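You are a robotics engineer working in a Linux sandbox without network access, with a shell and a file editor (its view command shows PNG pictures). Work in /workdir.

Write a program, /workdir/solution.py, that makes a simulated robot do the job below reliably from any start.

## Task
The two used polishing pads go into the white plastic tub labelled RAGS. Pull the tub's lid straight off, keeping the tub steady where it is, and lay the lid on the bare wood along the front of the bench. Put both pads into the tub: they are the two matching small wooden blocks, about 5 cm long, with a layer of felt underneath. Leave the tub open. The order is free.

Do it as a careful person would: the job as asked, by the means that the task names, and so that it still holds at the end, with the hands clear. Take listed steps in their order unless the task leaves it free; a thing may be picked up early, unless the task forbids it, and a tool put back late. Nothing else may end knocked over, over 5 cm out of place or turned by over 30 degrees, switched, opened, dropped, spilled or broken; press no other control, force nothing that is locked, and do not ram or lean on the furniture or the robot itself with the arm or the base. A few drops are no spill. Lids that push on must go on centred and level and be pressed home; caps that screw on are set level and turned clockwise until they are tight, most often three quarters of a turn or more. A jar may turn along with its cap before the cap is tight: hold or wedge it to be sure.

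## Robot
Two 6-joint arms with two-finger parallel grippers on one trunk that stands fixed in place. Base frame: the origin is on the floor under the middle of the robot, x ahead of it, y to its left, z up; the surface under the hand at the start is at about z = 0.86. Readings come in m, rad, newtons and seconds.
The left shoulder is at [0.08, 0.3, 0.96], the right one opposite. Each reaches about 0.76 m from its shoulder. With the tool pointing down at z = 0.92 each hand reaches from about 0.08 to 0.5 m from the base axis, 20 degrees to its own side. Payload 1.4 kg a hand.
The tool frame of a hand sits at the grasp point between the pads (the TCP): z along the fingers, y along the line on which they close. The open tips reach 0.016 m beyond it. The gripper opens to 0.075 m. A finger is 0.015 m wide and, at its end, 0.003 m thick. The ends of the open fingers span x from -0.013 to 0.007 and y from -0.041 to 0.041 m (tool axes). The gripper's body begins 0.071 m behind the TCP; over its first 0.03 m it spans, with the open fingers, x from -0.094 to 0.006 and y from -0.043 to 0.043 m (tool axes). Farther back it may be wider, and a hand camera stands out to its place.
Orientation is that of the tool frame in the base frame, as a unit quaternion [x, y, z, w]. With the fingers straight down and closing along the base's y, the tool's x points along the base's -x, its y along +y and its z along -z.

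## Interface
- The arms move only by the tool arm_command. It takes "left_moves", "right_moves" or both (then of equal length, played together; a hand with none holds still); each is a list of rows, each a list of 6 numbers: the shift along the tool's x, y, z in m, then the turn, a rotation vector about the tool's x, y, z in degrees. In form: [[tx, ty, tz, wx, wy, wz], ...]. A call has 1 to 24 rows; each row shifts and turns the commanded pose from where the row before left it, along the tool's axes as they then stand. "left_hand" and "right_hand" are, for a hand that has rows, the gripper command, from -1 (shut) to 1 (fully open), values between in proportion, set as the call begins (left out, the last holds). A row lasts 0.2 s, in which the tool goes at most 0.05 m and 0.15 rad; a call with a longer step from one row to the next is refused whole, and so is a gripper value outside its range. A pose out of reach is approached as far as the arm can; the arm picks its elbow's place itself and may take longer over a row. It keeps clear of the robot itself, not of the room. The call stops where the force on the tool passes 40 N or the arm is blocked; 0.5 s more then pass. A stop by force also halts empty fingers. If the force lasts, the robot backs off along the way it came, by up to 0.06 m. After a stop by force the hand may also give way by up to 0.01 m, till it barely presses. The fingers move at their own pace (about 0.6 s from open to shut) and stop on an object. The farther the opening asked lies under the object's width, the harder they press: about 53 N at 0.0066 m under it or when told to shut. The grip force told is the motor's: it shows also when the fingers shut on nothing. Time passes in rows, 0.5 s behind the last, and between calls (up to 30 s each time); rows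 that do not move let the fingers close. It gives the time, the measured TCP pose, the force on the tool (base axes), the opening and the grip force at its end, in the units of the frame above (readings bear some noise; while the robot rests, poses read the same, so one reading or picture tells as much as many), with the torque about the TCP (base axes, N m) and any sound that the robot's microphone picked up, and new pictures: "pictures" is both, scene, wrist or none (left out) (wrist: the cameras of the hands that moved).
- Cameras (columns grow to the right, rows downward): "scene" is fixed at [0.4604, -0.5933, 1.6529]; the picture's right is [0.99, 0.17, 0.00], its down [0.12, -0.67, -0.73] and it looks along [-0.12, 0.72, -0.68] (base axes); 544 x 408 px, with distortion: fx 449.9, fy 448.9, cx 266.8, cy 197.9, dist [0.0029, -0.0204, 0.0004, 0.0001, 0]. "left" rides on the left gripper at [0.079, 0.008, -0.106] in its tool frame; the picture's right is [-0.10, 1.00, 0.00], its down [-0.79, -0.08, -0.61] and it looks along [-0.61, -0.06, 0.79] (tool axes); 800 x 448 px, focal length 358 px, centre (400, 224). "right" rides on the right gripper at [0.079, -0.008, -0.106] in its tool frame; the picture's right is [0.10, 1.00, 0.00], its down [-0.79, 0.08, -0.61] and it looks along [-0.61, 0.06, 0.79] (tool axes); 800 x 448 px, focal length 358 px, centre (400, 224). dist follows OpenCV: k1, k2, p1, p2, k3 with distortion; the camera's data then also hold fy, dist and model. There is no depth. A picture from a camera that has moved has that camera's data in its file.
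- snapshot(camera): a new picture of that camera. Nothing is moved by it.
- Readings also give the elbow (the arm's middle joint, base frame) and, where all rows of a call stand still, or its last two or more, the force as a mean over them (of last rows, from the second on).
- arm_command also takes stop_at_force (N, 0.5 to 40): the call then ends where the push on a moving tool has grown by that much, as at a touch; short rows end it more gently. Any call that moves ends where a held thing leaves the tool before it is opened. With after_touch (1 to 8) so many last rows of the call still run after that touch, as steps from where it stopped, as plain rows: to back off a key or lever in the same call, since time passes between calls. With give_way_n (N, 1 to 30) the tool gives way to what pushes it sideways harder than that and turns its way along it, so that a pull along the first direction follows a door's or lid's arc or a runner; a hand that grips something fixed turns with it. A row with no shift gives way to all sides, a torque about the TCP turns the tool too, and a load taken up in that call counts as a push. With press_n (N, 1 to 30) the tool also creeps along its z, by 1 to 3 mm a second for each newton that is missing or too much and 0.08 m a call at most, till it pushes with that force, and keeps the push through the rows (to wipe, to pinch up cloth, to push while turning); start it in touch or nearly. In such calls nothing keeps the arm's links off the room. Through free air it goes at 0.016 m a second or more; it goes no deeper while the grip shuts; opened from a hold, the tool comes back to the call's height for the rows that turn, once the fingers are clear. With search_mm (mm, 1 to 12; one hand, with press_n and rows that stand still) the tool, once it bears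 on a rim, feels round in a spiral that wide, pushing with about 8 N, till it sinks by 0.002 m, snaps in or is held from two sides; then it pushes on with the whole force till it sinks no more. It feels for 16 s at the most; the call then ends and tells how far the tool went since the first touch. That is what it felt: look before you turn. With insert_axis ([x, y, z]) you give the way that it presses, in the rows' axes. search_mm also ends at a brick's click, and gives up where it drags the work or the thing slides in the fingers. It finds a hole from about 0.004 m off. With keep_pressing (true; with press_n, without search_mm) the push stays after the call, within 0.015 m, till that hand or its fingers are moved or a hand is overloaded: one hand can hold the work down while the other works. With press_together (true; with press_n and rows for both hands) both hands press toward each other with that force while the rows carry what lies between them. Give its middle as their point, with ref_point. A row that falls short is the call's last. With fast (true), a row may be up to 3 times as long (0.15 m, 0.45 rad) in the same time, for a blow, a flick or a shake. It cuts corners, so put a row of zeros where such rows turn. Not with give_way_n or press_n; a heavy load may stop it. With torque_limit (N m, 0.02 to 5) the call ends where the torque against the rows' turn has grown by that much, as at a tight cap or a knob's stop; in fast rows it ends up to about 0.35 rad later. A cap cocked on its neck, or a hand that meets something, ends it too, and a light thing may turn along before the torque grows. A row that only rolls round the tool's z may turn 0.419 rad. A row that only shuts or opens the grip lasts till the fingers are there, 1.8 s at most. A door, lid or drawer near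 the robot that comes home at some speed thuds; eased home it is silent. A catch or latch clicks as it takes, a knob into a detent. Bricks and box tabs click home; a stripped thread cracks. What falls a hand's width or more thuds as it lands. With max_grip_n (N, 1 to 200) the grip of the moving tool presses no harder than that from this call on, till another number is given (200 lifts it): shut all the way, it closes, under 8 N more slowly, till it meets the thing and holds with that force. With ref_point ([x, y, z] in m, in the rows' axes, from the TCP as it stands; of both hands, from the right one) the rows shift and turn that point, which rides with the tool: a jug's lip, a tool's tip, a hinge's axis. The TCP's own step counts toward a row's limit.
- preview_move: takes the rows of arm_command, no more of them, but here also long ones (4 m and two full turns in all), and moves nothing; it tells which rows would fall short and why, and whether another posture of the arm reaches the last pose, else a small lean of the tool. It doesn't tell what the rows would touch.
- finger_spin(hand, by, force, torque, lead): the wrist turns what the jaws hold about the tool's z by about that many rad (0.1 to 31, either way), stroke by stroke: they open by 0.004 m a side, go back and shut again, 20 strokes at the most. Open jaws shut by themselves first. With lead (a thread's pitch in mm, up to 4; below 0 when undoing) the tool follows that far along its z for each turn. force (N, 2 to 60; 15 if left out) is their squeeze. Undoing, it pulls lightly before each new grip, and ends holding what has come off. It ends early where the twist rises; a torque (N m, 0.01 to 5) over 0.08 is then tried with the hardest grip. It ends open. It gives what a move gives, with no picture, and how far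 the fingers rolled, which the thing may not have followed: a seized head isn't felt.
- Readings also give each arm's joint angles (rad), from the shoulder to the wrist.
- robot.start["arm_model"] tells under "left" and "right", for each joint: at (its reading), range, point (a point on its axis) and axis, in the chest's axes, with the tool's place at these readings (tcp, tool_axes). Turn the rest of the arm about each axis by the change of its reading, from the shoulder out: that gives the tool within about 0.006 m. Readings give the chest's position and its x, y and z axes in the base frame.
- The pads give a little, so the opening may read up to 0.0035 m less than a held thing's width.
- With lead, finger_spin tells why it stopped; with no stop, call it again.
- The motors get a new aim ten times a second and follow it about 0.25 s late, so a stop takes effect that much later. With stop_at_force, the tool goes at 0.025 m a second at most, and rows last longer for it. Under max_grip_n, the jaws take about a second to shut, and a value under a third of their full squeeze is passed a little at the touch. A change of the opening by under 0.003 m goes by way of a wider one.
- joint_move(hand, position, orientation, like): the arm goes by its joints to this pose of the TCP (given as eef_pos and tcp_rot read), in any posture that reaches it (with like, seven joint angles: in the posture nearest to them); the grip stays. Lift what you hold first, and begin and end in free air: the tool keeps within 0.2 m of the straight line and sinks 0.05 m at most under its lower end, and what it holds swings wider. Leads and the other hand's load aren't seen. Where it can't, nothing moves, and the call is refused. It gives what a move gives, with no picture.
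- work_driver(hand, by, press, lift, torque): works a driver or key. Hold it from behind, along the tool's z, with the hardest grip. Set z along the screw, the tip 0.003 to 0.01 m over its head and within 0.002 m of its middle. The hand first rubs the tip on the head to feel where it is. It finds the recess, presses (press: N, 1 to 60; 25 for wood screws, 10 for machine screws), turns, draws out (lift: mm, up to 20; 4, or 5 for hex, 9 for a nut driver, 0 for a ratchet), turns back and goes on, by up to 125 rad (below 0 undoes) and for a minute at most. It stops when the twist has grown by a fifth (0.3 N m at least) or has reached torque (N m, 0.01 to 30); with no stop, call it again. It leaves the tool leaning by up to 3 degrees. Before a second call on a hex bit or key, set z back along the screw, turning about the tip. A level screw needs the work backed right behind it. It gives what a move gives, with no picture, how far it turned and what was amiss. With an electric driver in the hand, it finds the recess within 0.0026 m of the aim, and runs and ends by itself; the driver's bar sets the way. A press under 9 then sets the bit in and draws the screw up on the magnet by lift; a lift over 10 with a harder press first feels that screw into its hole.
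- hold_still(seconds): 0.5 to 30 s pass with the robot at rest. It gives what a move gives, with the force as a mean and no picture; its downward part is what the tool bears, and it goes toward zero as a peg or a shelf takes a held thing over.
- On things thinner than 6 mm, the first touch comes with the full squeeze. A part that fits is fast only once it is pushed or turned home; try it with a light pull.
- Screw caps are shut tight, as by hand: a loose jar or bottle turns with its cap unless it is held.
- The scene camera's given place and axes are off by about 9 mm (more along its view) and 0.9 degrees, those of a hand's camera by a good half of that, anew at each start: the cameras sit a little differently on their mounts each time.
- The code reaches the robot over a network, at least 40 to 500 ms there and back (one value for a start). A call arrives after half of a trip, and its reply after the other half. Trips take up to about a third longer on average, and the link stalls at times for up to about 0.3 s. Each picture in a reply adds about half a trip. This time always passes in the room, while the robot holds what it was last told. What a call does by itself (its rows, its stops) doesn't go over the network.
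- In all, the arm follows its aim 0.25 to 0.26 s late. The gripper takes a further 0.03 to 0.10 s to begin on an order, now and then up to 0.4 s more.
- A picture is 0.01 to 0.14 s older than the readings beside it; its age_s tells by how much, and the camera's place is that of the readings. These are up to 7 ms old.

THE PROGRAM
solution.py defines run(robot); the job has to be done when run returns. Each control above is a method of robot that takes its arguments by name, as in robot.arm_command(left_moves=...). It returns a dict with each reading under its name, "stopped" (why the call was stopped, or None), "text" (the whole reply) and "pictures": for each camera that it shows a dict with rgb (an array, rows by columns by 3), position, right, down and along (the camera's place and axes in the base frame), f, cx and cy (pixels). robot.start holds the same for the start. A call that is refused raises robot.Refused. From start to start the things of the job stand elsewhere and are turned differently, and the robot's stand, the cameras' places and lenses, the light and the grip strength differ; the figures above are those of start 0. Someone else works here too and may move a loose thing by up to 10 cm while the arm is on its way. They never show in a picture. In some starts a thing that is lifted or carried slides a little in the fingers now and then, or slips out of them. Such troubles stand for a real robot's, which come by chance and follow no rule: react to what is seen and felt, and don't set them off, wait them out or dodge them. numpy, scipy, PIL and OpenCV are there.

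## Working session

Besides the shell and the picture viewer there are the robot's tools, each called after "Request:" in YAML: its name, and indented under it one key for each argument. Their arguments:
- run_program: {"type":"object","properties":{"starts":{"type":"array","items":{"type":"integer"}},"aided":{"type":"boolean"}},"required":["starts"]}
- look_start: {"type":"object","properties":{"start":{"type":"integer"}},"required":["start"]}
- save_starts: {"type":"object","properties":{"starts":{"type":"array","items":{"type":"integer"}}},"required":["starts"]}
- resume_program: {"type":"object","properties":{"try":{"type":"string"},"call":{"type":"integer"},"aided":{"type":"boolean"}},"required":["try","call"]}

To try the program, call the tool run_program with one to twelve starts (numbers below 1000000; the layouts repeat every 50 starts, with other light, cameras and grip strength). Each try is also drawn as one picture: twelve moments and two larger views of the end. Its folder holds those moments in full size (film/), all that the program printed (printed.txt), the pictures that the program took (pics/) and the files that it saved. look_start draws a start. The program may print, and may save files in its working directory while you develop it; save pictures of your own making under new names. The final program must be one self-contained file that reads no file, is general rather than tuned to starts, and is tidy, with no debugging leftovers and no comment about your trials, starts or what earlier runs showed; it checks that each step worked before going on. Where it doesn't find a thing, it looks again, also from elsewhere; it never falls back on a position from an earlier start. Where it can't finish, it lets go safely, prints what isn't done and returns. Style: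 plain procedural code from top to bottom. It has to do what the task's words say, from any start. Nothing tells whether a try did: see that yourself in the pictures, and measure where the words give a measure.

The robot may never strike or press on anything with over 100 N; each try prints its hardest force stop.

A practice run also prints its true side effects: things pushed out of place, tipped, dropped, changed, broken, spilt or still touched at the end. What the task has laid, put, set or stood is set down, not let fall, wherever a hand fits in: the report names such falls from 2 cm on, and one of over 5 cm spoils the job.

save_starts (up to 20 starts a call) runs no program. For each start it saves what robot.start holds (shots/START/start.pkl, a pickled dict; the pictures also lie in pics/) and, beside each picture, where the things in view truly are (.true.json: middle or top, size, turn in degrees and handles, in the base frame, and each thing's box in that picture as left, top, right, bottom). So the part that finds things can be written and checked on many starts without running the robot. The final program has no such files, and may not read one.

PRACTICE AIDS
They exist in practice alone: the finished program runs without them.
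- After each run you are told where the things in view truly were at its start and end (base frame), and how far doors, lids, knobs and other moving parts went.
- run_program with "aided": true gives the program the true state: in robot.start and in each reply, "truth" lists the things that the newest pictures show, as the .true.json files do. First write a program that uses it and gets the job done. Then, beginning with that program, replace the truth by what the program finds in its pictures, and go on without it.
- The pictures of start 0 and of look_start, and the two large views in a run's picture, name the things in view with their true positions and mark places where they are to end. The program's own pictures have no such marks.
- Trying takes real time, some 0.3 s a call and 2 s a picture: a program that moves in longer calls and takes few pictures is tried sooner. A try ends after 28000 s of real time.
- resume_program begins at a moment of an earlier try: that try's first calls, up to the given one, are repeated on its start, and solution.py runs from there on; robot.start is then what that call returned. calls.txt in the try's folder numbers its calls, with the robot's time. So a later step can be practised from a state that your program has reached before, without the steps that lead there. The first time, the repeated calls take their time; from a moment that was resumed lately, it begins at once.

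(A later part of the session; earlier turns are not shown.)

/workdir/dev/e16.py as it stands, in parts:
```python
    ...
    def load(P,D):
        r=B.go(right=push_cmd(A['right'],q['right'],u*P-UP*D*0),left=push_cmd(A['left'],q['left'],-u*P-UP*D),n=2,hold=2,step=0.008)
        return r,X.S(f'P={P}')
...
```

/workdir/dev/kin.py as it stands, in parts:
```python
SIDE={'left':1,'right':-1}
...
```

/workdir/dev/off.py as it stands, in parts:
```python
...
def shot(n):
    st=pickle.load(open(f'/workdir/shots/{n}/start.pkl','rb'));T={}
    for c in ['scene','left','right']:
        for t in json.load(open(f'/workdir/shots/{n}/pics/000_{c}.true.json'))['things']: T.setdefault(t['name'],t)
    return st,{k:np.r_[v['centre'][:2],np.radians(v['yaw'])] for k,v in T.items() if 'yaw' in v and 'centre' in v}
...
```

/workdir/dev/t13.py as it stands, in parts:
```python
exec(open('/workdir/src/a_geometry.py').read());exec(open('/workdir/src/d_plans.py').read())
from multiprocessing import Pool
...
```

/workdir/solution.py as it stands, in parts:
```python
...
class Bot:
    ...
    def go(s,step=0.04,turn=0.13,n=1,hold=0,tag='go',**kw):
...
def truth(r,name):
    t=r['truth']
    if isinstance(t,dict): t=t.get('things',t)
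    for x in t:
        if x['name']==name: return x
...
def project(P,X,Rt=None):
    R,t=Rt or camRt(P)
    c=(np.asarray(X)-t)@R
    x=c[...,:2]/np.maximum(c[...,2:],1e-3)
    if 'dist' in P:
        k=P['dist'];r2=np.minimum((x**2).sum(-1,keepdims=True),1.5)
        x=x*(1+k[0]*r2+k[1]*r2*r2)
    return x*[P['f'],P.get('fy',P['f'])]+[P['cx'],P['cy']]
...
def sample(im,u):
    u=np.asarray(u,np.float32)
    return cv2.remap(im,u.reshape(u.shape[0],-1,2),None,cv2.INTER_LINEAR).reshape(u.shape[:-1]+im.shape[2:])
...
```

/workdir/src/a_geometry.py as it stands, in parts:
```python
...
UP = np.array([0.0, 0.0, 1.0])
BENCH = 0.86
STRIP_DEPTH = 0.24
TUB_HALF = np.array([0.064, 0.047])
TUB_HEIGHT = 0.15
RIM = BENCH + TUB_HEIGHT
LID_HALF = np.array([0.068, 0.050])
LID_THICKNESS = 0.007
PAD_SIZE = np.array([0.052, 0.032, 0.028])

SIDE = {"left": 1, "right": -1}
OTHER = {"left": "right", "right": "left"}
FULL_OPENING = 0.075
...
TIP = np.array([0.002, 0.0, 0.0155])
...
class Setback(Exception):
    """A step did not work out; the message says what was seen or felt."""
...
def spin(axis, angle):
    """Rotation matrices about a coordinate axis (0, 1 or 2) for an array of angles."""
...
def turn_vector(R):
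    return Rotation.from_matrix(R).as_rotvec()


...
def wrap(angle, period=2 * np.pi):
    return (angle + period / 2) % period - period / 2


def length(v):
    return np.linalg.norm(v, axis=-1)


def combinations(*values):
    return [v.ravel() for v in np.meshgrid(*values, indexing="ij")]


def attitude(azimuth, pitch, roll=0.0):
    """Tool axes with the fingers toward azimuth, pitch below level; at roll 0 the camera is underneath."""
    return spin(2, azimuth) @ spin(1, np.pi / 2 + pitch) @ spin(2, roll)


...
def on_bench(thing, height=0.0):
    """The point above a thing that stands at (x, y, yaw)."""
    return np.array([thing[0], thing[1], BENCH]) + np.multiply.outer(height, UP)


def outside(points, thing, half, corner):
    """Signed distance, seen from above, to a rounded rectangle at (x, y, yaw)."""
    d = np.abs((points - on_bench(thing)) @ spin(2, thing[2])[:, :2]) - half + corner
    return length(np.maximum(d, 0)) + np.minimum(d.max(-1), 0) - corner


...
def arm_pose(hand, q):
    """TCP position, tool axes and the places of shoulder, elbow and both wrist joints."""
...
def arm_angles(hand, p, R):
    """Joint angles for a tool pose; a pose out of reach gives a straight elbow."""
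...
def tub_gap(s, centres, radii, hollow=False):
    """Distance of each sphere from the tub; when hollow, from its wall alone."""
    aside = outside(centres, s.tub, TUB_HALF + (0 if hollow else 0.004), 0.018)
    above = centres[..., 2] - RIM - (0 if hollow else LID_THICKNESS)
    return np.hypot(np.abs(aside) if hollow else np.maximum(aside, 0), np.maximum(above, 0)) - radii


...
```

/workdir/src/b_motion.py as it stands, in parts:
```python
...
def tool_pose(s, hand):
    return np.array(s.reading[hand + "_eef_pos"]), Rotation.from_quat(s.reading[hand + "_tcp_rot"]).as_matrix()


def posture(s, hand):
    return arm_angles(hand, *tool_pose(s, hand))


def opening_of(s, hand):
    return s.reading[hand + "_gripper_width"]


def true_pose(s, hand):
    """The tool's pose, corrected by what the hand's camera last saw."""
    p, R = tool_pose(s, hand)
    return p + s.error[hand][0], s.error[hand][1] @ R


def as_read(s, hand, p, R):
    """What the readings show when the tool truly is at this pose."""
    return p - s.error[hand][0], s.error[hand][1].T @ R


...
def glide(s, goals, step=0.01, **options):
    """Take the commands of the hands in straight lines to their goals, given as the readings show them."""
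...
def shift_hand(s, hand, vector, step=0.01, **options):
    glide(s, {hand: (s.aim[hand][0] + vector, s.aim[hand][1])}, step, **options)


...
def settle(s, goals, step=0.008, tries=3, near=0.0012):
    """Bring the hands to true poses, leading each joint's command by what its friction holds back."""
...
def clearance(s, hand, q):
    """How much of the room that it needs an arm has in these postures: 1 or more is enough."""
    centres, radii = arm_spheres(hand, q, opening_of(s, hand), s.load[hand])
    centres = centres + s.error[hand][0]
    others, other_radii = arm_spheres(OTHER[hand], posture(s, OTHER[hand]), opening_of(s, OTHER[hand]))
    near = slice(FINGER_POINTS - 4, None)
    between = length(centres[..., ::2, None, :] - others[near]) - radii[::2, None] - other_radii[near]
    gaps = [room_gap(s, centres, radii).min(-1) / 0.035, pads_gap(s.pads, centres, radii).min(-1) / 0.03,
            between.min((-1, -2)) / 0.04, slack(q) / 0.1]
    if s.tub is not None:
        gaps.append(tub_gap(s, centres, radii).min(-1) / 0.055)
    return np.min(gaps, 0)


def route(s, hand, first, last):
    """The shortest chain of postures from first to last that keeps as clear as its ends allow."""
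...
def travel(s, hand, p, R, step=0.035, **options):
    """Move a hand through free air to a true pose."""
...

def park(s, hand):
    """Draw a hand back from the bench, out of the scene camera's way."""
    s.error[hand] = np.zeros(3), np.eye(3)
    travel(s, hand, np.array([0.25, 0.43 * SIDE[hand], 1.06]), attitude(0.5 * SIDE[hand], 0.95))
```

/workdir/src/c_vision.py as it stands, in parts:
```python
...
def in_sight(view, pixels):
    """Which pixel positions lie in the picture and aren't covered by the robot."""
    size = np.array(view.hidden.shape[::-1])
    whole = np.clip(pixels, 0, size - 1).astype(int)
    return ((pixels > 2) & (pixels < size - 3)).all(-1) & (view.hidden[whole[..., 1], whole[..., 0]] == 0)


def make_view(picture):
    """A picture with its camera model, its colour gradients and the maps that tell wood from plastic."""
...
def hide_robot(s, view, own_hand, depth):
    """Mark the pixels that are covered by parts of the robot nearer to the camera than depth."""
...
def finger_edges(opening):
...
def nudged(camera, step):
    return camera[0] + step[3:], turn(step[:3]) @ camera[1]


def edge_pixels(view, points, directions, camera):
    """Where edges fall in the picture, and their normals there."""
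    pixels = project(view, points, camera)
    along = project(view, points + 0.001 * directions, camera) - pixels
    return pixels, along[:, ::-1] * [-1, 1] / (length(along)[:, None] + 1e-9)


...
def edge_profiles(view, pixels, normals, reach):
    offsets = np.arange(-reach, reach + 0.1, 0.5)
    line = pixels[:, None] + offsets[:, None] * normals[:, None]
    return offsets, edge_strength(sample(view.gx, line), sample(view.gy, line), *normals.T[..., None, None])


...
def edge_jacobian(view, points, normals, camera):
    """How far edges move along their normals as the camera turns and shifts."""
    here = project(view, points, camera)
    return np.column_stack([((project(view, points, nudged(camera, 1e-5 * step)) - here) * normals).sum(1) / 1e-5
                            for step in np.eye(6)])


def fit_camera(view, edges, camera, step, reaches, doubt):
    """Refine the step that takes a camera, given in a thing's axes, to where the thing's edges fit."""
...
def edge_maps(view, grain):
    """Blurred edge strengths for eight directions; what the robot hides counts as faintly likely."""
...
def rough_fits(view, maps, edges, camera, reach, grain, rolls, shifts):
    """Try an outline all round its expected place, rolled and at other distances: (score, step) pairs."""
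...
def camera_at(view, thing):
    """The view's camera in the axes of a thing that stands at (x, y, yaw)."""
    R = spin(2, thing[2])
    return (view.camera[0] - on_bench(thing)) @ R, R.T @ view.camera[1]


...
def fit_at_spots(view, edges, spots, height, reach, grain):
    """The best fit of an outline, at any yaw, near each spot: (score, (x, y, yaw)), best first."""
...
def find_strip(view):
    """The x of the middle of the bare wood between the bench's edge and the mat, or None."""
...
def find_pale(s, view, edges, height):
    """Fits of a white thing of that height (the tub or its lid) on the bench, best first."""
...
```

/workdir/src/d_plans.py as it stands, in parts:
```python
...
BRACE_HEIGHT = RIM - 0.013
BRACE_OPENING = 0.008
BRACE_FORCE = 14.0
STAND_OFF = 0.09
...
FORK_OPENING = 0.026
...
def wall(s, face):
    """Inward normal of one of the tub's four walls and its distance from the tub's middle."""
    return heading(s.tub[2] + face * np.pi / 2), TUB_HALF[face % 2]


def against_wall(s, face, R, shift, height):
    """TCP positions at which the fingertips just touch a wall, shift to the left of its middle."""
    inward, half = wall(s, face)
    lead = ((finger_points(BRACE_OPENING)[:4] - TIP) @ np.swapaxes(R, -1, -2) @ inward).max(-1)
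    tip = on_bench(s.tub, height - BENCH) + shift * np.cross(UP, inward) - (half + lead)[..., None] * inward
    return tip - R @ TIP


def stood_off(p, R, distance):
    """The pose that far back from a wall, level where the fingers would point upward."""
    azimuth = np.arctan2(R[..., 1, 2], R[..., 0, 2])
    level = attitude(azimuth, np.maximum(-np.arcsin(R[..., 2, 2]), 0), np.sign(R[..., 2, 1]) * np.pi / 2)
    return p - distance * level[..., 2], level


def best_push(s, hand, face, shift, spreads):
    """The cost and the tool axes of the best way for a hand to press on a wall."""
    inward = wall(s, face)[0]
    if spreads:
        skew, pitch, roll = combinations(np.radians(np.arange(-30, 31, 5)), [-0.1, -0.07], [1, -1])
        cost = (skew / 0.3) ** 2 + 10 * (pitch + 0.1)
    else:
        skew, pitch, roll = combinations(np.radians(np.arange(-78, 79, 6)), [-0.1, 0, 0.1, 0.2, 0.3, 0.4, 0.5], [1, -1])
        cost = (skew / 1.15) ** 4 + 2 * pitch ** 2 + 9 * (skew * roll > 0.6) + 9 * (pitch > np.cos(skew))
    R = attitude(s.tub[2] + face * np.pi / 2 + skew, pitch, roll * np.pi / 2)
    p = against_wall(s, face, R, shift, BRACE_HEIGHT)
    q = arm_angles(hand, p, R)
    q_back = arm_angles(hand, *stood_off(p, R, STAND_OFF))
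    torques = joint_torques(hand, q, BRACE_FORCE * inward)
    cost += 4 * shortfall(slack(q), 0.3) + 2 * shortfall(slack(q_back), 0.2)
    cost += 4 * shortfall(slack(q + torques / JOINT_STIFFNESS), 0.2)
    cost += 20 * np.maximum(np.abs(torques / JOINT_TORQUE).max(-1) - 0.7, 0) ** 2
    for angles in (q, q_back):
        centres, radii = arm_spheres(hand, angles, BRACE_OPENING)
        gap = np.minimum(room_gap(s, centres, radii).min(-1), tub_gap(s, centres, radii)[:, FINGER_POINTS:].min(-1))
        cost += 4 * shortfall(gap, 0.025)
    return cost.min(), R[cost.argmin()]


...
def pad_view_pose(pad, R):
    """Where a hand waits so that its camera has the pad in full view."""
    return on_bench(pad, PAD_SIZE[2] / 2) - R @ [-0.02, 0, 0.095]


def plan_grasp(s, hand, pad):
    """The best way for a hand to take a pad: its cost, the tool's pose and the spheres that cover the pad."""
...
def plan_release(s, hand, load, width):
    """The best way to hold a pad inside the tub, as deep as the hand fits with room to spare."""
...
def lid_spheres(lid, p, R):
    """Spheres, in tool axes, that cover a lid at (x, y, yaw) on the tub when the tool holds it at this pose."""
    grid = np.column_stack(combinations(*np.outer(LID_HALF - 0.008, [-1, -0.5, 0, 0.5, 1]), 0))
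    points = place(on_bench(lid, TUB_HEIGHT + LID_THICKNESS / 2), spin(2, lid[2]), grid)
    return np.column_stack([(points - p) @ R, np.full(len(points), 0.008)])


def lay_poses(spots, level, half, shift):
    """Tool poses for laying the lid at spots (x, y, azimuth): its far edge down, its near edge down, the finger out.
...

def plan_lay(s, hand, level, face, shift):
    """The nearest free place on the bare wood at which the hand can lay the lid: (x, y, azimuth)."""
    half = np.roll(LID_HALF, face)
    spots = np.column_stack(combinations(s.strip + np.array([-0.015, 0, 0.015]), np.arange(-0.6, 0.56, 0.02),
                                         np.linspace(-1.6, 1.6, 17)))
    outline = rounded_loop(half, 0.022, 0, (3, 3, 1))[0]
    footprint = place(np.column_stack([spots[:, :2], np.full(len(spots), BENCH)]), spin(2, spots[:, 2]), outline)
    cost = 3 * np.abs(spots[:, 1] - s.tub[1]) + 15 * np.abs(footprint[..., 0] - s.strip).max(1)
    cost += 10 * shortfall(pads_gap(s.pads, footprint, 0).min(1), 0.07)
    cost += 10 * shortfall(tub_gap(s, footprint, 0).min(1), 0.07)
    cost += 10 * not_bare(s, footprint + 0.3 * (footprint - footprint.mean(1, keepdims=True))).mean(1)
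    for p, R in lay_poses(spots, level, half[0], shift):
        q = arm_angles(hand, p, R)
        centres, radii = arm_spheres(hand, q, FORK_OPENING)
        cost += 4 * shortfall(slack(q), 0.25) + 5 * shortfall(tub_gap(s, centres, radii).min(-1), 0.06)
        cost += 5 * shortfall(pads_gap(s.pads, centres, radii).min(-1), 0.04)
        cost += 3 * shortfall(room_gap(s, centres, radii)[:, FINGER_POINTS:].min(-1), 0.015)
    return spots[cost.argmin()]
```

```bash
cd /workdir; cat dev/e16.py dev/e15.py dev/e21.py; cat dev/t17.py; cat shots/0/pics/000_scene.true.json | head -c 2500
```

```text
def run(robot):
    X=Ex(robot,0,[0.524,0.17,0],-88);B=X.B;A=X.A
    B.cmd=pickle.load(open('/workdir/runs/019_start0/cmd.pkl','rb'))
    u=hdir(np.radians(90))
    q={h:X.q(h) for h in A}
    def load(P,D):
        r=B.go(right=push_cmd(A['right'],q['right'],u*P-UP*D*0),left=push_cmd(A['left'],q['left'],-u*P-UP*D),n=2,hold=2,step=0.008)
        return r,X.S(f'P={P}')
    for P in (3,6,10,14): load(P,1)
    B.snap('right','p0')
    for g in (-0.65,-0.5,-0.35):
        r=B.go(right=(None,None),right_hand=g,hold=3)
        print([l for l in r['text'].split('\n') if not l.startswith(('left','right','chest','t:'))])
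        X.S(f'g={g}');B.snap('right',f'p{-g}')
    r=B.go(right=(None,None),right_hand=-0.7,hold=3);X.S()
    load(7,1);load(0,0)
    B.snap('right','pa')
    pickle.dump(B.cmd,open('cmd.pkl','wb'))
def run(robot):
    X=Ex(robot,0,[0.524,0.17,0],-88);B=X.B;A=X.A
    al=np.radians(92);u=hdir(al);t=np.cross(UP,u)
    RA=rv(-t*0.1)@frame(u,UP)
    RB=rv(t*0.1)@frame(hdir(np.radians(-46)),-UP)
    a=X.c-u*0.064+UP*0.997; b=X.c+u*0.066+UP*0.997
    print([A['right'].ik(a-RA@TIP,RA),A['left'].ik(b-RB@TIP,RB)],RA[:,2],RB[:,2])
    B.go(left=(B.cmd['left'][0]+[-0.06,0,0.1],tilted(0,1.2)),right=(B.cmd['right'][0]+[-0.03,0,0.1],tilted(0,1.2)),left_hand=-0.8,right_hand=-0.8)
    X.goq(left=(b-RB[:,2]*0.09+UP*0.02,RB),right=(a-RA[:,2]*0.10+UP*0.02,RA))
    B.go(right=(a-RA[:,2]*0.06,RA),left=(b-RB[:,2]*0.06,RB),step=0.01,hold=2)
    ea=X.locate('right');eb=X.locate('left')
    X.reach('right',a-u*0.025,RA,ea,n=2);X.reach('left',b+u*0.025,RB,eb,n=2)
    ea=X.locate('right');eb=X.locate('left')
    X.reach('right',a-u*0.01,RA,ea,n=2);X.reach('left',b+u*0.01,RB,eb,n=2)
    X.reach('right',a,RA,ea,n=1);X.reach('left',b,RB,eb,n=1);X.S()
    B.snap('left','pb');B.snap('right','pa')
    pickle.dump(B.cmd,open('cmd.pkl','wb'))
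def run(robot):
    h='right';p0,R0=meas(robot.start,h);q0=ik(h,p0,R0)[0]
    out=[]
    def prev(q,n=12):
        P=[(p0,R0)]+[fk(h,q0+(q-q0)*(i+1)/n)[:2] for i in range(n)]
        rows=[np.r_[a[1].T@(b[0]-a[0]),np.degrees(logR(a[1].T@b[1]))].tolist() for a,b in zip(P,P[1:])]
        return robot.preview_move(right_moves=rows)
    for q4 in (-1.45,-1.0,-0.4,0.4,1.0,1.45):
        for b in (-1.45,-1.3,-1.1,-0.8,0):
            for c in (-1.9,-1.57,-1.0,0,1.0,1.57,1.9):
                q=np.array([0,0.6,1.8 if q4<0.5 else 1.2,q4,b,c])
                r=prev(q);out.append((q,{k:v for k,v in r.items() if k!='pictures'}))
    pickle.dump(out,open('prev.pkl','wb'))
    print(out[0][1]['text'][:600])
exec(open('/workdir/dev/off.py').read())
for h in SIDE: print(arm_angles(h,np.array([0.25, 0.43 * SIDE[h], 1.06]), attitude(0.5 * SIDE[h], 0.95)))
for n in range(30):
    st,T=shot(n);t=time.time()
    tub=T['white tub'];s=SimpleNamespace(tub=tub,strip=T['oil dish'][0]-0.19 if 'oil dish' in T else 0.455 if tub[0]<0.515 else 0.505,pads=[T['felt oil pad'],T['felt wax pad']])
    o=f'{n:2d} b={plan_brace(s,[]).cost:.1f}'
    for pad in s.pads:
        C=[]
        for h in SIDE:
            g=plan_grasp(s,h,pad);r=plan_release(s,h,g.load,g.width);C.append((g.cost+r.cost,h,g,r))
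        c,h,g,r=min(C,key=lambda c:c[0])
        ce,ra=arm_spheres(h,arm_angles(h,r.p,r.R),g.width+0.008,g.load)
        o+=f" | {h[0]} g={g.cost:.1f} w={g.width} p={np.degrees(np.arcsin(-g.R[2,2])):.0f} r={r.cost:4.1f} p={np.degrees(np.arcsin(-r.R[2,2])):2.0f} roll={r.R[2,1]:4.1f} d={(RIM-(r.p+r.R@g.load[:,:3].mean(0))[2])*1000:2.0f} gap={tub_gap(s,ce,ra,True).min()*1000:.0f} lk={slack(arm_angles(h,*r.look)):.2f}"
    print(o)
print(time.time()-t)
{"time_s": 0.0, "things": [{"name": "white tub", "centre": [0.524, 0.17, 0.935], "size": [0.128, 0.094, 0.15], "yaw": -88.0, "tilt": 0, "foot_top_z": [0.86, 1.01], "box": [323, 192, 371, 253]}, {"name": "felt oil pad", "centre": [0.523, -0.16, 0.874], "size": [0.052, 0.032, 0.028], "yaw": 135.0, "tilt": 0, "foot_top_z": [0.86, 0.888], "box": [320, 339, 352, 370]}, {"name": "felt wax pad", "centre": [0.426, -0.061, 0.874], "size": [0.052, 0.032, 0.028], "yaw": 110.0, "tilt": 0, "foot_top_z": [0.86, 0.888], "box": [280, 290, 301, 319]}, {"name": "white tub lid", "centre": [0.524, 0.17, 1.014], "size": [0.136, 0.1, 0.007], "yaw": -88.0, "tilt": 0, "foot_top_z": [1.01, 1.017], "box": [327, 164, 374, 208]}, {"name": "oil dish", "centre": [0.695, 0.23, 0.874], "size": [0.086, 0.086, 0.022], "yaw": -90.0, "tilt": 0, "foot_top_z": [0.863, 0.885], "box": [398, 203, 434, 233]}, {"name": "sanding block", "centre": [0.715, 0.32, 0.878], "size": [0.11, 0.062, 0.03], "yaw": -2.0, "tilt": 0, "foot_top_z": [0.863, 0.893], "box": [398, 180, 444, 209]}, {"name": "guitar bridge", "centre": [0.695, -0.165, 0.869], "size": [0.013, 0.09, 0.013], "yaw": -10.0, "tilt": 0, "foot_top_z": [0.863, 0.876], "box": [425, 353, 437, 400]}, {"name": "green buffing compound bar", "centre": [0.753, -0.218, 0.871], "size": [0.064, 0.029, 0.016], "yaw": -84.0, "tilt":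 0, "foot_top_z": [0.863, 0.879], "box": [456, 387, 481, 411]}, {"name": "bone nut blank", "centre": [0.735, 0.145, 0.866], "size": [0.054, 0.011, 0.007], "yaw": -82.0, "tilt": 0, "foot_top_z": [0.863, 0.87], "box": [429, 239, 441, 259]}, {"name": "steel screw dish", "centre": [0.695, -0.065, 0.872], "size": [0.088, 0.088, 0.018], "yaw": -90.0, "tilt": 0, "foot_top_z": [0.863, 0.881], "box": [404, 304, 451, 344]}, {"name": "practice fingerboard", "centre": [0.745, 0.515, 0.875], "size": [0.07, 0.2, 0.031], "yaw": -90.0, "tilt": 0, "foot_top_z": [0.86, 0.891], "box": [389, 138, 464, 165]}, {"name": "D tuning key", "centre": [0.799, 0.215, 0.905], "handles": [[0.797, 0.215, 0.905]], "moves": "turns", "axis": [-1.0, 0.0, 0.0], "pivot": [0.817, 0.215, 0.906], "now": -0.0, "shut_open": [0.0, 360.0], "box": [459, 215, 473, 222]}, {"name": "A tuning key", "centre": [0.799, 0.18, 0.914], "handles": [[0.797, 0.18, 0.914]], "moves": "turns", "axis": [-1.0, 0.0, 0.0], "pivot": [0.817, 0.18, 0.914], "now": -0.0, "shut_open": [0.0, 360.0], "box": [463, 225, 476, 230]}, {"name": "fret hammer", "centre": [0.775, 0.425, 0.87], "size": [0.22, 0.07
```

View /workdir/start0/pics/000_scene.png

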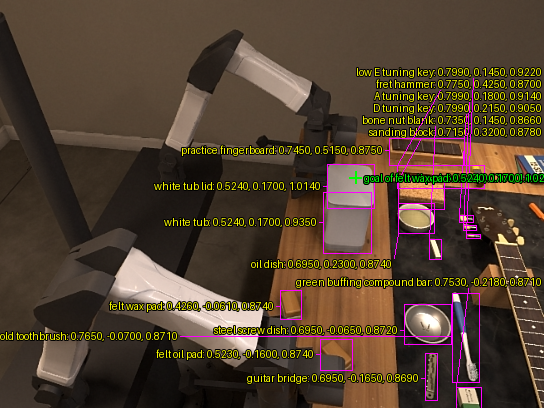

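```bash
cd /workdir; cat > dev/t19.py <<'EOF'
exec(open('/workdir/dev/off.py').read())
for n in range(30):
    st,T=shot(n);s=SimpleNamespace(reading=st,load={h:() for h in SIDE})
    v=make_view(st['pictures']['scene']);hide_robot(s,v,None,2)
    print(n,find_strip(v),T['white tub'][:2],T['felt oil pad'][:2],T['felt wax pad'][:2],end=' | ' if n%2==0 else '\n')
d=pickle.load(open('/workdir/runs/024_start0/e.pkl','rb'));print(type(d),list(d.keys()) if isinstance(d,dict) else [type(x) for x in d])
EOF
OMP_NUM_THREADS=1 python3 dev/t19.py; grep -n "def snap" -A8 dev/lib.py; ls runs/024_start0
```

```text
0 0.5000000000000002 [0.524 0.17 ] [ 0.523 -0.16 ] [ 0.426 -0.061] | 1 0.5050000000000001 [0.504 0.07 ] [ 0.55  -0.181] [ 0.471 -0.132]
2 0.5200000000000002 [0.565 0.066] [ 0.597 -0.25 ] [ 0.414 -0.122] | 3 0.49000000000000016 [0.549 0.024] [ 0.604 -0.259] [ 0.521 -0.281]
4 0.5000000000000002 [0.532 0.184] [ 0.561 -0.25 ] [ 0.434 -0.09 ] | 5 0.48000000000000015 [0.474 0.119] [ 0.468 -0.272] [ 0.38  -0.024]
6 0.5050000000000001 [ 0.546 -0.062] [ 0.52  -0.186] [ 0.413 -0.148] | 7 0.5100000000000002 [0.546 0.117] [ 0.556 -0.212] [ 0.402 -0.102]
8 0.5150000000000001 [0.539 0.138] [ 0.551 -0.169] [ 0.477 -0.147] | 9 0.49000000000000016 [0.539 0.089] [ 0.578 -0.123] [ 0.42  -0.066]
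10 0.5200000000000002 [0.527 0.224] [ 0.604 -0.078] [ 0.524 -0.118] | 11 0.4250000000000001 [0.479 0.171] [ 0.483 -0.108] [ 0.484 -0.21 ]
12 0.5150000000000001 [0.546 0.145] [ 0.58  -0.135] [ 0.473 -0.099] | 13 0.5150000000000001 [0.54  0.072] [ 0.586 -0.053] [ 0.45  -0.045]
14 0.5850000000000002 [0.609 0.063] [ 0.685 -0.065] [ 0.549 -0.109] | 15 0.4500000000000001 [ 0.452 -0.003] [ 0.422 -0.263] [ 0.414 -0.135]
16 0.46000000000000013 [0.485 0.048] [ 0.545 -0.129] [ 0.412 -0.102] | 17 0.46000000000000013 [0.461 0.195] [ 0.475 -0.159] [ 0.528 -0.037]
18 0.4550000000000001 [0.497 0.088] [ 0.482 -0.079] [ 0.379 -0.277] | 19 0.5100000000000002 [ 0.528 -0.015] [ 0.577 -0.125] [ 0.421 -0.131]
20 0.49500000000000016 [0.542 0.087] [ 0.58  -0.065] [ 0.457 -0.178] | 21 0.4500000000000001 [ 0.487 -0.035] [ 0.472 -0.2  ] [ 0.537 -0.166]
22 0.5000000000000002 [0.529 0.268] [0.552 0.041] [ 0.589 -0.046] | 23 0.4500000000000001 [0.491 0.05 ] [ 0.498 -0.124] [ 0.415 -0.104]
24 0.5050000000000001 [0.525 0.17 ] [ 0.58  -0.203] [ 0.469 -0.132] | 25 0.46500000000000014 [0.484 0.003] [ 0.447 -0.129] [ 0.531 -0.267]
26 0.48500000000000015 [0.507 0.127] [ 0.569 -0.152] [ 0.433 -0.142] | 27 0.5100000000000002 [0.564 0.064] [ 0.523 -0.092] [ 0.591 -0.125]
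28 0.5300000000000002 [0.526 0.101] [ 0.516 -0.067] [ 0.413 -0.082] | 29 0.4350000000000001 [0.513 0.145] [ 0.406 -0.235] [ 0.443 -0.111]
<class 'dict'> ['pic', 'last', 'truth']
a.pkl
a.png
b.pkl
b.png
c.pkl
c.png
calls.txt
d.pkl
d.png
e.pkl
e.png
f.pkl
f.png
film
film.png
g.pkl
g.png
h.pkl
h.png
pics
printed.txt
solution.py
```

```bash
cd /workdir; python3 - <<'EOF'
import re
p='src/d_plans.py';t=open(p).read()
t=t.replace('''def stood_off(p, R, distance):
    """The pose that far back from a wall, level where the fingers would point upward."""
    azimuth = np.arctan2(R[..., 1, 2], R[..., 0, 2])
    level = attitude(azimuth, np.maximum(-np.arcsin(R[..., 2, 2]), 0), np.sign(R[..., 2, 1]) * np.pi / 2)
    return p - distance * level[..., 2], level
''','''def off_wall(s, face, R, shift, distance, height=BRACE_HEIGHT):
    """The tool's pose that far short of touching a wall, on a level line between the fingers and its normal."""
    way = (0.65 * R[..., 2] + 0.35 * wall(s, face)[0]) * [1, 1, 0]
    return against_wall(s, face, R, shift, height) - distance * way / length(way)[..., None], R
''')
t=t.replace("q_back = arm_angles(hand, *stood_off(p, R, STAND_OFF))","q_back = arm_angles(hand, *off_wall(s, face, R, shift, STAND_OFF))")
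t=t.replace('''def plan_lay(s''','''def not_bare(s, points):
    """From 0 to 1: how unlike wood the scene camera shows these points of the bench."""
    pixels = project(s.scene, points)
    seen = in_sight(s.scene, pixels)
    warm = sample(s.scene.warm, pixels)
    return np.where(seen, warm < 0.6 * np.median(warm[seen]), 0.03)


def plan_lay(s''')
open(p,'w').write(t)
p='src/b_motion.py';t=open(p).read()
t=t.replace('''    if s.tub is not None:
        gaps.append(tub_gap(s, centres, radii).min(-1) / 0.055)
''','''    if s.tub is not None:
        gaps.append(tub_gap(s, centres, radii).min(-1) / 0.055)
    if len(s.load[hand]):
        carried = centres[..., -8 - len(s.load[hand]):-8, 0].mean(-1)
        gaps.append((carried - s.strip + STRIP_DEPTH / 2) / 0.06)
''')
t=t.replace('''def park(s, hand):''','''def back_off(s, hand):
    """Take a hand that is close to something a short straight way into the open."""
    p, R = s.aim[hand] = tool_pose(s, hand)
    if clearance(s, hand, posture(s, hand)) >= 1:
        return
    ways = np.vstack([-R[:, 2], np.column_stack(combinations([-1, 0], [-1, 0, 1], [0.2, 1]))])
    ways = 0.07 * ways / length(ways)[:, None]
    if s.tub is not None and outside(true_pose(s, hand)[0], s.tub, TUB_HALF - 0.012, 0.01) < 0:
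        ways = 0.1 * UP[None]
    lines = p + ways[:, None] * np.array([0.1, 0.2, 0.4, 0.7, 1])[:, None]
    room = clearance(s, hand, arm_angles(hand, lines, np.broadcast_to(R, lines.shape + (3,))))
    shift_hand(s, hand, ways[np.minimum(room, 1.2).sum(1).argmax()], step=0.015, rest=0)


def park(s, hand):''')
open(p,'w').write(t)
EOF
cat > src/e_looks.py <<'EOF'


# ---------------------------------------------------------------- looking


def find_mount(s, hand):
    """The pose of a hand's camera in tool axes, from where it sees its own fingers."""
    view = make_view(s.robot.start["pictures"][hand])
    p, R = tool_pose(s, hand)
    camera = (view.camera[0] - p) @ R, R.T @ view.camera[1]
    points, directions = finger_edges(opening_of(s, hand))
    pixels, normals = edge_pixels(view, points, directions, camera)
    strength = cv2.GaussianBlur(edge_profiles(view, pixels, normals, 50)[1], (9, 1), 2)
    shifts = np.column_stack(combinations(*[np.linspace(-0.015, 0.015, 41)] * 3))
    offsets = shifts @ edge_jacobian(view, points, normals, camera)[:, 3:].T
    columns = np.clip(np.round(2 * (offsets + 50)), 0, strength.shape[1] - 1).astype(int)
    step = np.r_[0, 0, 0, shifts[strength[np.arange(len(points)), columns].mean(1).argmax()]]
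    step = fit_camera(view, lambda eye: (points, directions), camera, step, (4, 3, 2, 2), (0.028, 0.02))[1]
    return nudged(camera, step)


def take_view(s, camera, target=None):
    """A new view from a camera, with the parts of the robot marked that may cover the target."""
    view = make_view(s.robot.snapshot(camera=camera)["pictures"][camera])
    if camera in SIDE:
        p, R = tool_pose(s, camera)
        view.camera = p + R @ s.mount[camera][0], R @ s.mount[camera][1]
    else:
        view.camera = view.camera[0] + s.scene_shift, view.camera[1]
    depth = 2 if target is None else (target - view.camera[0]) @ view.camera[1][:, 2]
    hide_robot(s, view, camera, depth)
    return view


def sight(s, hand, view, edges, guesses, shifts=0):
    """The best fit of an outline in a hand's view near any guess: its score and the tool's pose in the thing's axes."""
    p, R = true_pose(s, hand)
    eye, axes = s.mount[hand]
    believed = SimpleNamespace(camera=(p + R @ eye, R @ axes))
    maps = edge_maps(view, 3)
    rough = []
    for guess in guesses:
        camera = camera_at(believed, guess)
        rough += [(score, camera, step)
                  for score, step in rough_fits(view, maps, edges, camera, 0.02, 3, [-0.07, 0, 0.07], shifts)]
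    fits = []
    for _, camera, step in sorted(rough, key=lambda fit: -fit[0])[:12]:
        score, step = fit_camera(view, edges, camera, step, (7, 5, 4, 3, 2, 2), (0.07, 0.025))
        fits.append((score, nudged(camera, step)))
    score, (t, R) = max(fits, key=lambda fit: fit[0])
    return score, (t - R @ axes.T @ eye, R @ axes.T)


def seen_place(s, hand, relative):
    """The (x, y, yaw) of a thing, from the tool's pose in its axes and the arm's readings."""
    p, R = tool_pose(s, hand)
    M = R @ relative[1].T
    yaw = np.arctan2(M[1, 0] - M[0, 1], M[0, 0] + M[1, 1])
    return np.r_[(p - spin(2, yaw) @ relative[0])[:2], yaw]


def note_error(s, hand, thing, relative):
    """Remember how far a hand truly is from its readings, given its pose in a thing's axes."""
    p, R = tool_pose(s, hand)
    s.error[hand] = on_bench(thing) + spin(2, thing[2]) @ relative[0] - p, spin(2, thing[2]) @ relative[1] @ R.T


def sight_tub(s, hands, edges, span):
    """Find the tub with the hands' cameras within span of where it is expected; returns how far off it was."""
    offsets = np.linspace(-span, span, 2 * round(span / 0.018) + 1)
    guesses = s.tub + np.column_stack(combinations(offsets, offsets, 0))
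    relatives = {}
    for hand in hands:
        view = take_view(s, hand, on_bench(s.tub, TUB_HEIGHT))
        score, relatives[hand] = sight(s, hand, view, edges, guesses)
        if score < TUB_SCORE:
            raise Setback(f"the {hand} camera does not show the tub where it was expected")
    offsets = np.array([seen_place(s, hand, relatives[hand]) for hand in hands]) - s.tub
    offsets[:, 2] = wrap(offsets[:, 2])
    if length(np.ptp(offsets[:, :2], axis=0)) > 0.05 or np.abs(offsets[:, 2]).max() > 0.25:
        raise Setback("the cameras disagree on where the tub stands")
    offset = offsets.mean(0) * [1, 1, 0] * (span > 0.02)
    s.tub = s.tub + offset
    for hand in hands:
        note_error(s, hand, s.tub, relatives[hand])
    return offset


def sight_pad(s, hand, pad):
    """Find a pad with a hand's camera near where it is expected; returns its (x, y, yaw)."""
    view = take_view(s, hand, on_bench(pad))
    pad = fit_at_spots(view, pad_edges, [pad[:2]], PAD_SIZE[2] / 2, 0.05, 3)[0][1]
    s.error[hand] = np.zeros(3), np.eye(3)
    score, relative = sight(s, hand, view, pad_edges, [pad], np.linspace(-0.02, 0.02, 5))
    if score < PAD_SCORE:
        raise Setback(f"the {hand} camera does not show the pad where it was expected")
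    pad = seen_place(s, hand, relative)
    note_error(s, hand, pad, relative)
    return pad


def find_tub(s, view):
    """Note where the view shows the bare wood and the tub; tells whether it shows both."""
    strip = find_strip(view)
    if strip is None:
        return False
    s.strip = strip
    fits = find_pale(s, view, open_tub_edges if s.lid_off else shut_tub_edges, TUB_HEIGHT)
    if not fits or fits[0][0] < TUB_SCORE:
        return False
    s.tub = fits[0][1]
    return True


def survey(s):
    """Draw both hands back and note where the bare wood, the tub and the pads are."""
    for hand in SIDE:
        back_off(s, hand)
    for hand in SIDE:
        park(s, hand)
    s.scene = take_view(s, "scene")
    if not find_tub(s, s.scene):
        raise Setback("the tub is not to be seen")
    s.pads = find_pads(s)
EOF
cat > src/f_job.py <<'EOF'


# ---------------------------------------------------------------- the lid


def check_hold(s, hand, width, name):
    """Make sure that the fingers still have a thing of about that width between them."""
    if not 0.5 * width < opening_of(s, hand) < width + 0.012:
        s.load[hand] = ()
        raise Setback(f"the {name} is not in the {hand} hand")


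def brace_tub(s, plan):
    """Bring the fingertips of both hands against opposite walls, just under the lid's brim."""
    for hand, hold in plan.holds.items():
        travel(s, hand, *off_wall(s, *hold, STAND_OFF), rest=2, openings={hand: BRACE_OPENING})
    offset = sight_tub(s, SIDE, shut_tub_edges, 0.054)
    if length(offset) > 0.045:
        raise Setback("the tub has been moved")
    s.scene_shift = s.scene_shift + offset
    s.scene.camera = s.scene.camera[0] + offset, s.scene.camera[1]
    s.strip += offset[0]
    s.pads = [pad + offset for pad in s.pads]
    settle(s, {hand: off_wall(s, *hold, 0.06) for hand, hold in plan.holds.items()}, tries=2)
    sight_tub(s, SIDE, shut_tub_edges, 0.018)
    for distance, tries in ((0.012, 3), (0, 1)):
        settle(s, {hand: off_wall(s, *hold, distance) for hand, hold in plan.holds.items()}, tries=tries)


def loosen_lid(s, plan, force):
    """Squeeze the tub between the hands and spread one pair of fingers under the brim till the lid pops."""
    rests = {hand: posture(s, hand) for hand in SIDE}
    inward = {hand: wall(s, hold[0])[0] for hand, hold in plan.holds.items()}
    s.heard = ""
    try:
        press(s, rests, {hand: force * inward[hand] - UP * (hand != plan.hand) for hand in SIDE})
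        if sum((tool_pose(s, hand)[0] - arm_pose(hand, rests[hand])[0]) @ inward[hand] for hand in SIDE) > 0.02:
            raise Setback("the fingers have slid off the tub's walls")
        for opening in (0.014, 0.019, 0.024, 0.03):
            if "pop" not in s.heard:
                set_grip(s, plan.hand, opening)
    finally:
        press(s, rests, {hand: np.zeros(3) for hand in SIDE})
    if "pop" not in s.heard:
        raise Setback("the lid has not come loose")
    s.lid_loose = True


def lift_lid(s, plan):
    """Pinch the loose lid's brim and pull it straight up, then take it deeper between the fingers."""
    hand = plan.hand
    face, R, shift = plan.holds[hand]
    inward = wall(s, face)[0]
    R = attitude(np.arctan2(R[1, 2], R[0, 2]), 0, np.sign(R[2, 1]) * np.pi / 2)
    height = RIM + LID_THICKNESS / 2
    glide(s, {hand: (s.aim[hand][0] - 0.025 * inward, s.aim[hand][1]),
              OTHER[hand]: (s.aim[OTHER[hand]][0] + 0.004 * inward, s.aim[OTHER[hand]][1])}, 0.008, rest=0)
    glide(s, {hand: as_read(s, hand, *off_wall(s, face, R, shift, 0.06, height))}, rest=2, openings={hand: FORK_OPENING})
    sight_tub(s, [hand], shut_tub_edges, 0.018)
    for distance, tries in ((0.014, 3), (-0.0015, 1)):
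        settle(s, {hand: off_wall(s, face, R, shift, distance, height)}, tries=tries)
    set_grip(s, hand, 0)
    check_hold(s, hand, LID_THICKNESS, "lid")
    p = true_pose(s, hand)[0]
    shift_hand(s, hand, 0.025 * UP)
    check_hold(s, hand, LID_THICKNESS, "lid")
    s.lid_off = True
    shift_hand(s, hand, -0.022 * inward, rest=0)
    settle(s, {hand: (p - 0.022 * inward + 0.001 * UP, R)}, tries=2)
    set_grip(s, hand, FORK_OPENING)
    settle(s, {hand: (p - 0.006 * inward, R)}, tries=2)
    set_grip(s, hand, 0)
    check_hold(s, hand, LID_THICKNESS, "lid")
    s.load[hand] = lid_spheres(s.tub - 0.022 * inward, *true_pose(s, hand))
    s.lid_grip = spin(2, -s.tub[2] - face * np.pi / 2) @ R, face, shift
    shift_hand(s, hand, 0.035 * UP)
    check_hold(s, hand, LID_THICKNESS, "lid")


def lay_lid(s, hand):
    """Carry the lid to the bare wood, set its far edge down, lower its near edge and slip the finger out."""
    back_off(s, OTHER[hand])
    park(s, OTHER[hand])
    level, face, shift = s.lid_grip
    spot = plan_lay(s, hand, level, face, shift)
    far_down, near_down, finger_out = lay_poses(spot, level, LID_HALF[face % 2], shift)
    s.error[hand] = s.error[hand][0] * UP, np.eye(3)
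    travel(s, hand, far_down[0] + 0.035 * UP, far_down[1], step=0.025)
    check_hold(s, hand, LID_THICKNESS, "lid")
    settle(s, {hand: (far_down[0] - 0.005 * UP, far_down[1])}, tries=1)
    set_grip(s, hand, FORK_OPENING)
    s.load[hand] = ()
    for p, R in (near_down, finger_out, (finger_out[0] - 0.05 * finger_out[1][:, 2], finger_out[1])):
        glide(s, {hand: as_read(s, hand, p, R)}, 0.008)


def take_off_lid(s):
    plan = plan_brace(s, s.spent)
    brace_tub(s, plan)
    if not s.lid_loose:
        s.spent.append((plan.hand, plan.face))
        loosen_lid(s, plan, BRACE_FORCE + min(2 * (len(s.spent) - 1), 6))
    lift_lid(s, plan)
    lay_lid(s, plan.hand)


# ---------------------------------------------------------------- the pads


def pick_pad(s, pad):
    """Take a pad with the hand that can best bring it to the tub; returns that hand."""
    grasps = [plan_grasp(s, hand, pad) for hand in SIDE]
    grasp = min(grasps, key=lambda g: g.cost + plan_release(s, g.hand, g.load, g.width).cost)
    hand = grasp.hand
    s.pads = [other for other in s.pads if other is not pad]
    for _ in range(3):
        waiting = pad_view_pose(pad, grasp.R), grasp.R
        travel(s, hand, *waiting, rest=2, openings={hand: FULL_OPENING})
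        pad = sight_pad(s, hand, pad)
        grasp = plan_grasp(s, hand, pad)
        if length(pad_view_pose(pad, grasp.R) - waiting[0]) < 0.03 and length(turn_vector(grasp.R.T @ waiting[1])) < 0.3:
            break
    settle(s, {hand: (grasp.p - 0.045 * grasp.R[:, 2], grasp.R)}, 0.015, tries=2, near=0.003)
    settle(s, {hand: (grasp.p, grasp.R)}, tries=2, near=0.003)
    set_grip(s, hand, 0)
    check_hold(s, hand, grasp.width, "pad")
    s.load[hand], s.pad_width = grasp.load, grasp.width
    shift_hand(s, hand, 0.04 * UP - 0.02 * grasp.R[:, 2], 0.015)
    check_hold(s, hand, grasp.width, "pad")
    return hand


def stow_pad(s, hand):
    """Lower the held pad into the tub as far as the hand fits, and let go."""
    s.error[hand] = np.zeros(3), np.eye(3)
    travel(s, hand, *plan_release(s, hand, s.load[hand], s.pad_width).look, rest=2)
    check_hold(s, hand, s.pad_width, "pad")
    sight_tub(s, [hand], open_tub_edges, 0.036)
    release = plan_release(s, hand, s.load[hand], s.pad_width)
    travel(s, hand, release.above, release.R, step=0.02)
    settle(s, {hand: (release.above, release.R)}, tries=2, near=0.003)
    check_hold(s, hand, s.pad_width, "pad")
    settle(s, {hand: (release.p, release.R)}, tries=1)
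    set_grip(s, hand, s.pad_width + 0.012)
    s.load[hand] = ()
    s.stowed += 1
    glide(s, {hand: as_read(s, hand, release.above, release.R)}, 0.015)


# ---------------------------------------------------------------- the job


def wake(robot):
    """The state of the job as it begins."""
    s = SimpleNamespace(robot=robot, reading=robot.start, heard="", scene_shift=np.zeros(3), strip=0.5, tub=None,
                        pads=[], spent=[], lid_loose=False, lid_off=False, stowed=0)
    s.aim = {hand: tool_pose(s, hand) for hand in SIDE}
    s.error = {hand: (np.zeros(3), np.eye(3)) for hand in SIDE}
    s.load = {hand: () for hand in SIDE}
    s.mount = {hand: find_mount(s, hand) for hand in SIDE}
    find_tub(s, take_view(s, "scene"))
    return s


def run(robot):
    s = wake(robot)
    for _ in range(5):
        try:
            survey(s)
            if not s.lid_off:
                take_off_lid(s)
            elif s.stowed < 2 and s.pads:
                stow_pad(s, pick_pad(s, s.pads[0]))
            else:
                return
        except Setback as trouble:
            print(trouble)
            if "moved" not in str(trouble):
                return
EOF
python3 - <<'EOF'
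p='/workdir/src/a_geometry.py';t=open(p).read()
t=t.replace("PAD_SIZE = np.array([0.052, 0.032, 0.028])\n","PAD_SIZE = np.array([0.052, 0.032, 0.028])\nTUB_SCORE = 0.33\nPAD_SCORE = 0.25\n")
open(p,'w').write(t)
EOF
cat > dev/z_log.py <<'EOF'


# ======== development add-on
import pickle, time, traceback
from PIL import Image
np.set_printoptions(precision=3, suppress=True, linewidth=200)
D = SimpleNamespace(n=0, calls=0, truth={}, s=None, depth=0, t=0)
def log(*a):
    with open("log.txt", "a") as f: print(f"[{D.calls} t={D.t:.0f}]", *a, file=f)
def _truth(r):
    for t in r.get("truth") or []: D.truth[t["name"]] = t
def T(name):
    t = D.truth.get(name)
    return None if t is None else np.r_[t["centre"][:2], np.radians(t["yaw"])]
def things():
    return " ".join(f"{k[-7:]}:{D.truth[k]['centre']}y{D.truth[k]['yaw']:.0f}t{D.truth[k]['tilt']}" for k in ("white tub", "white tub lid", "felt oil pad", "felt wax pad") if k in D.truth)
class Proxy:
    def __init__(self, robot): self.r = robot; self.start = robot.start; self.Refused = robot.Refused; _truth(robot.start)
    def snapshot(self, camera):
        r = self.r.snapshot(camera=camera); D.calls += 1; _truth(r); D.pic = r["pictures"][camera]; D.snap = {k: v for k, v in r.items() if k != "pictures"}; return r
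    def arm_command(self, **kw):
        r = self.r.arm_command(**kw); D.calls += 1; D.t = r["t"]
        if r["stopped"] or r.get("heard"): log("   !", r["stopped"], r.get("heard"))
        return r
    def __getattr__(self, k): return getattr(self.r, k)
def state(s):
    return {k: v for k, v in vars(s).items() if k not in ("robot", "scene", "reading", "views")} | {"reading": {k: v for k, v in s.reading.items() if k != "pictures"}}
_take_view = take_view
def take_view(s, camera, target=None):
    v = _take_view(s, camera, target); D.n += 1
    pickle.dump(dict(pic=D.pic, camera=camera, target=target, s=state(s), truth=dict(D.truth), snap=D.snap, stage=D.stage), open(f"v{D.n:02d}.pkl", "wb"))
    D.view = v
    return v
_sight = sight
def sight(s, hand, view, edges, guesses, *a, **k):
    t0 = time.process_time(); score, rel = _sight(s, hand, view, edges, guesses, *a, **k)
    here = seen_place(s, hand, rel); M = rel[1] @ tool_pose(s, hand)[1].T
    names = ["felt oil pad", "felt wax pad"] if edges is pad_edges else ["white tub"]
    tr = min([T(n) for n in names if T(n) is not None] or [here], key=lambda t: length((t - here)[:2]))
    log(f"  v{D.n:02d} sight {hand} {edges.__name__} score {score:.2f} at {here} vs truth {((here - tr)[:2] * 1000).round()} {np.degrees(wrap(here[2] - tr[2], np.pi)):.0f}deg dz {(rel[0][2] + BENCH - tool_pose(s, hand)[0][2]) * 1000:.1f} tilt {np.degrees(np.arccos(M[2, 2])):.1f} ({time.process_time() - t0:.1f}s)")
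    im = D.pic["rgb"].copy(); m = view.hidden > 0; im[m] = (im[m] * 0.7 + [0, 0, 50]).astype(np.uint8)
    cam = rel[0] + rel[1] @ s.mount[hand][0], rel[1] @ s.mount[hand][1]
    for u in project(view, edges(cam[0])[0], cam): cv2.circle(im, tuple(int(round(v)) for v in np.clip(u, -999, 9999)), 1, (0, 255, 0), -1)
    Image.fromarray(im).save(f"v{D.n:02d}.png")
    return score, rel
D.stage = ""
def traced(name, look):
    f = globals()[name]
    def g(s, *a, **k):
        log(name, *[x for x in a if isinstance(x, (str, float))]); D.stage = name
        try:
            return f(s, *a, **k)
        except Setback as e:
            log("  SETBACK in", name, e); raise
        finally:
            if look and AIDED: s.robot.snapshot(camera="scene"); log("  after", name, things(), "w", [round(opening_of(s, h), 4) for h in SIDE])
    globals()[name] = g
for _n, _l in (("survey", 0), ("brace_tub", 1), ("loosen_lid", 1), ("lift_lid", 1), ("lay_lid", 1), ("pick_pad", 1), ("stow_pad", 1)):
    if _n in globals(): traced(_n, _l)
_plan_brace = plan_brace
def plan_brace(s, spent):
    P = _plan_brace(s, spent)
    log("  plan", f"{P.cost:.2f}", P.hand, {h: (round(np.degrees(wrap(s.tub[2] + f * np.pi / 2))), "skew", round(np.degrees(np.arcsin(np.cross(wall(s, f)[0], R[:, 2])[2]))), "pitch", round(-R[2, 2], 2), "roll", round(R[2, 1]), "shift", round(sh, 3), "half", wall(s, f)[1]) for h, (f, R, sh) in P.holds.items()})
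    return P
_press = press
def press(s, rests, forces, *a, **k):
    _press(s, rests, forces, *a, **k)
    log("  press", {h: ((tool_pose(s, h)[0] + tool_pose(s, h)[1] @ TIP - arm_pose(h, rests[h])[0] - arm_pose(h, rests[h])[1] @ TIP) * 1000).round(1) for h in rests}, {h: np.round(s.reading[h + "_wrist_force"]) for h in rests})
_set_grip = set_grip
def set_grip(s, hand, opening, *a, **k):
    _set_grip(s, hand, opening, *a, **k)
    log("  grip", hand, round(opening, 3), "->", opening_of(s, hand), s.reading[hand + "_grip_force"], "true tcp", true_pose(s, hand)[0].round(4))
_plan_lay = plan_lay
def plan_lay(s, *a):
    spot = _plan_lay(s, *a); log("  lay at", spot, "strip", round(s.strip, 3)); return spot
_run = run
def run(robot):
    global AIDED
    AIDED = "truth" in robot.start
    try:
        _run(Proxy(robot))
    except Exception:
        log(traceback.format_exc()); print("CRASH", traceback.format_exc()[-400:])
    log("end", things())
EOF
cat > dev/z_truthpads.py <<'EOF'
def find_pads(s):
    pads = [T(n) for n in ("felt oil pad", "felt wax pad")]
    return [p + [0.01, -0.01, 0.1] for p in pads if p is not None and outside(on_bench(p), T("white tub"), TUB_HALF, 0.01) > 0]
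EOF
cat > dev/build.sh <<'EOF'
#!/bin/bash
cd /workdir; cat src/[a-y]_*.py "$@" > solution.py; python3 -c "import ast;ast.parse(open('solution.py').read())"; wc -l solution.py
EOF
chmod +x dev/build.sh; dev/build.sh dev/z_log.py dev/z_truthpads.py
```

```text
1267 solution.py
```

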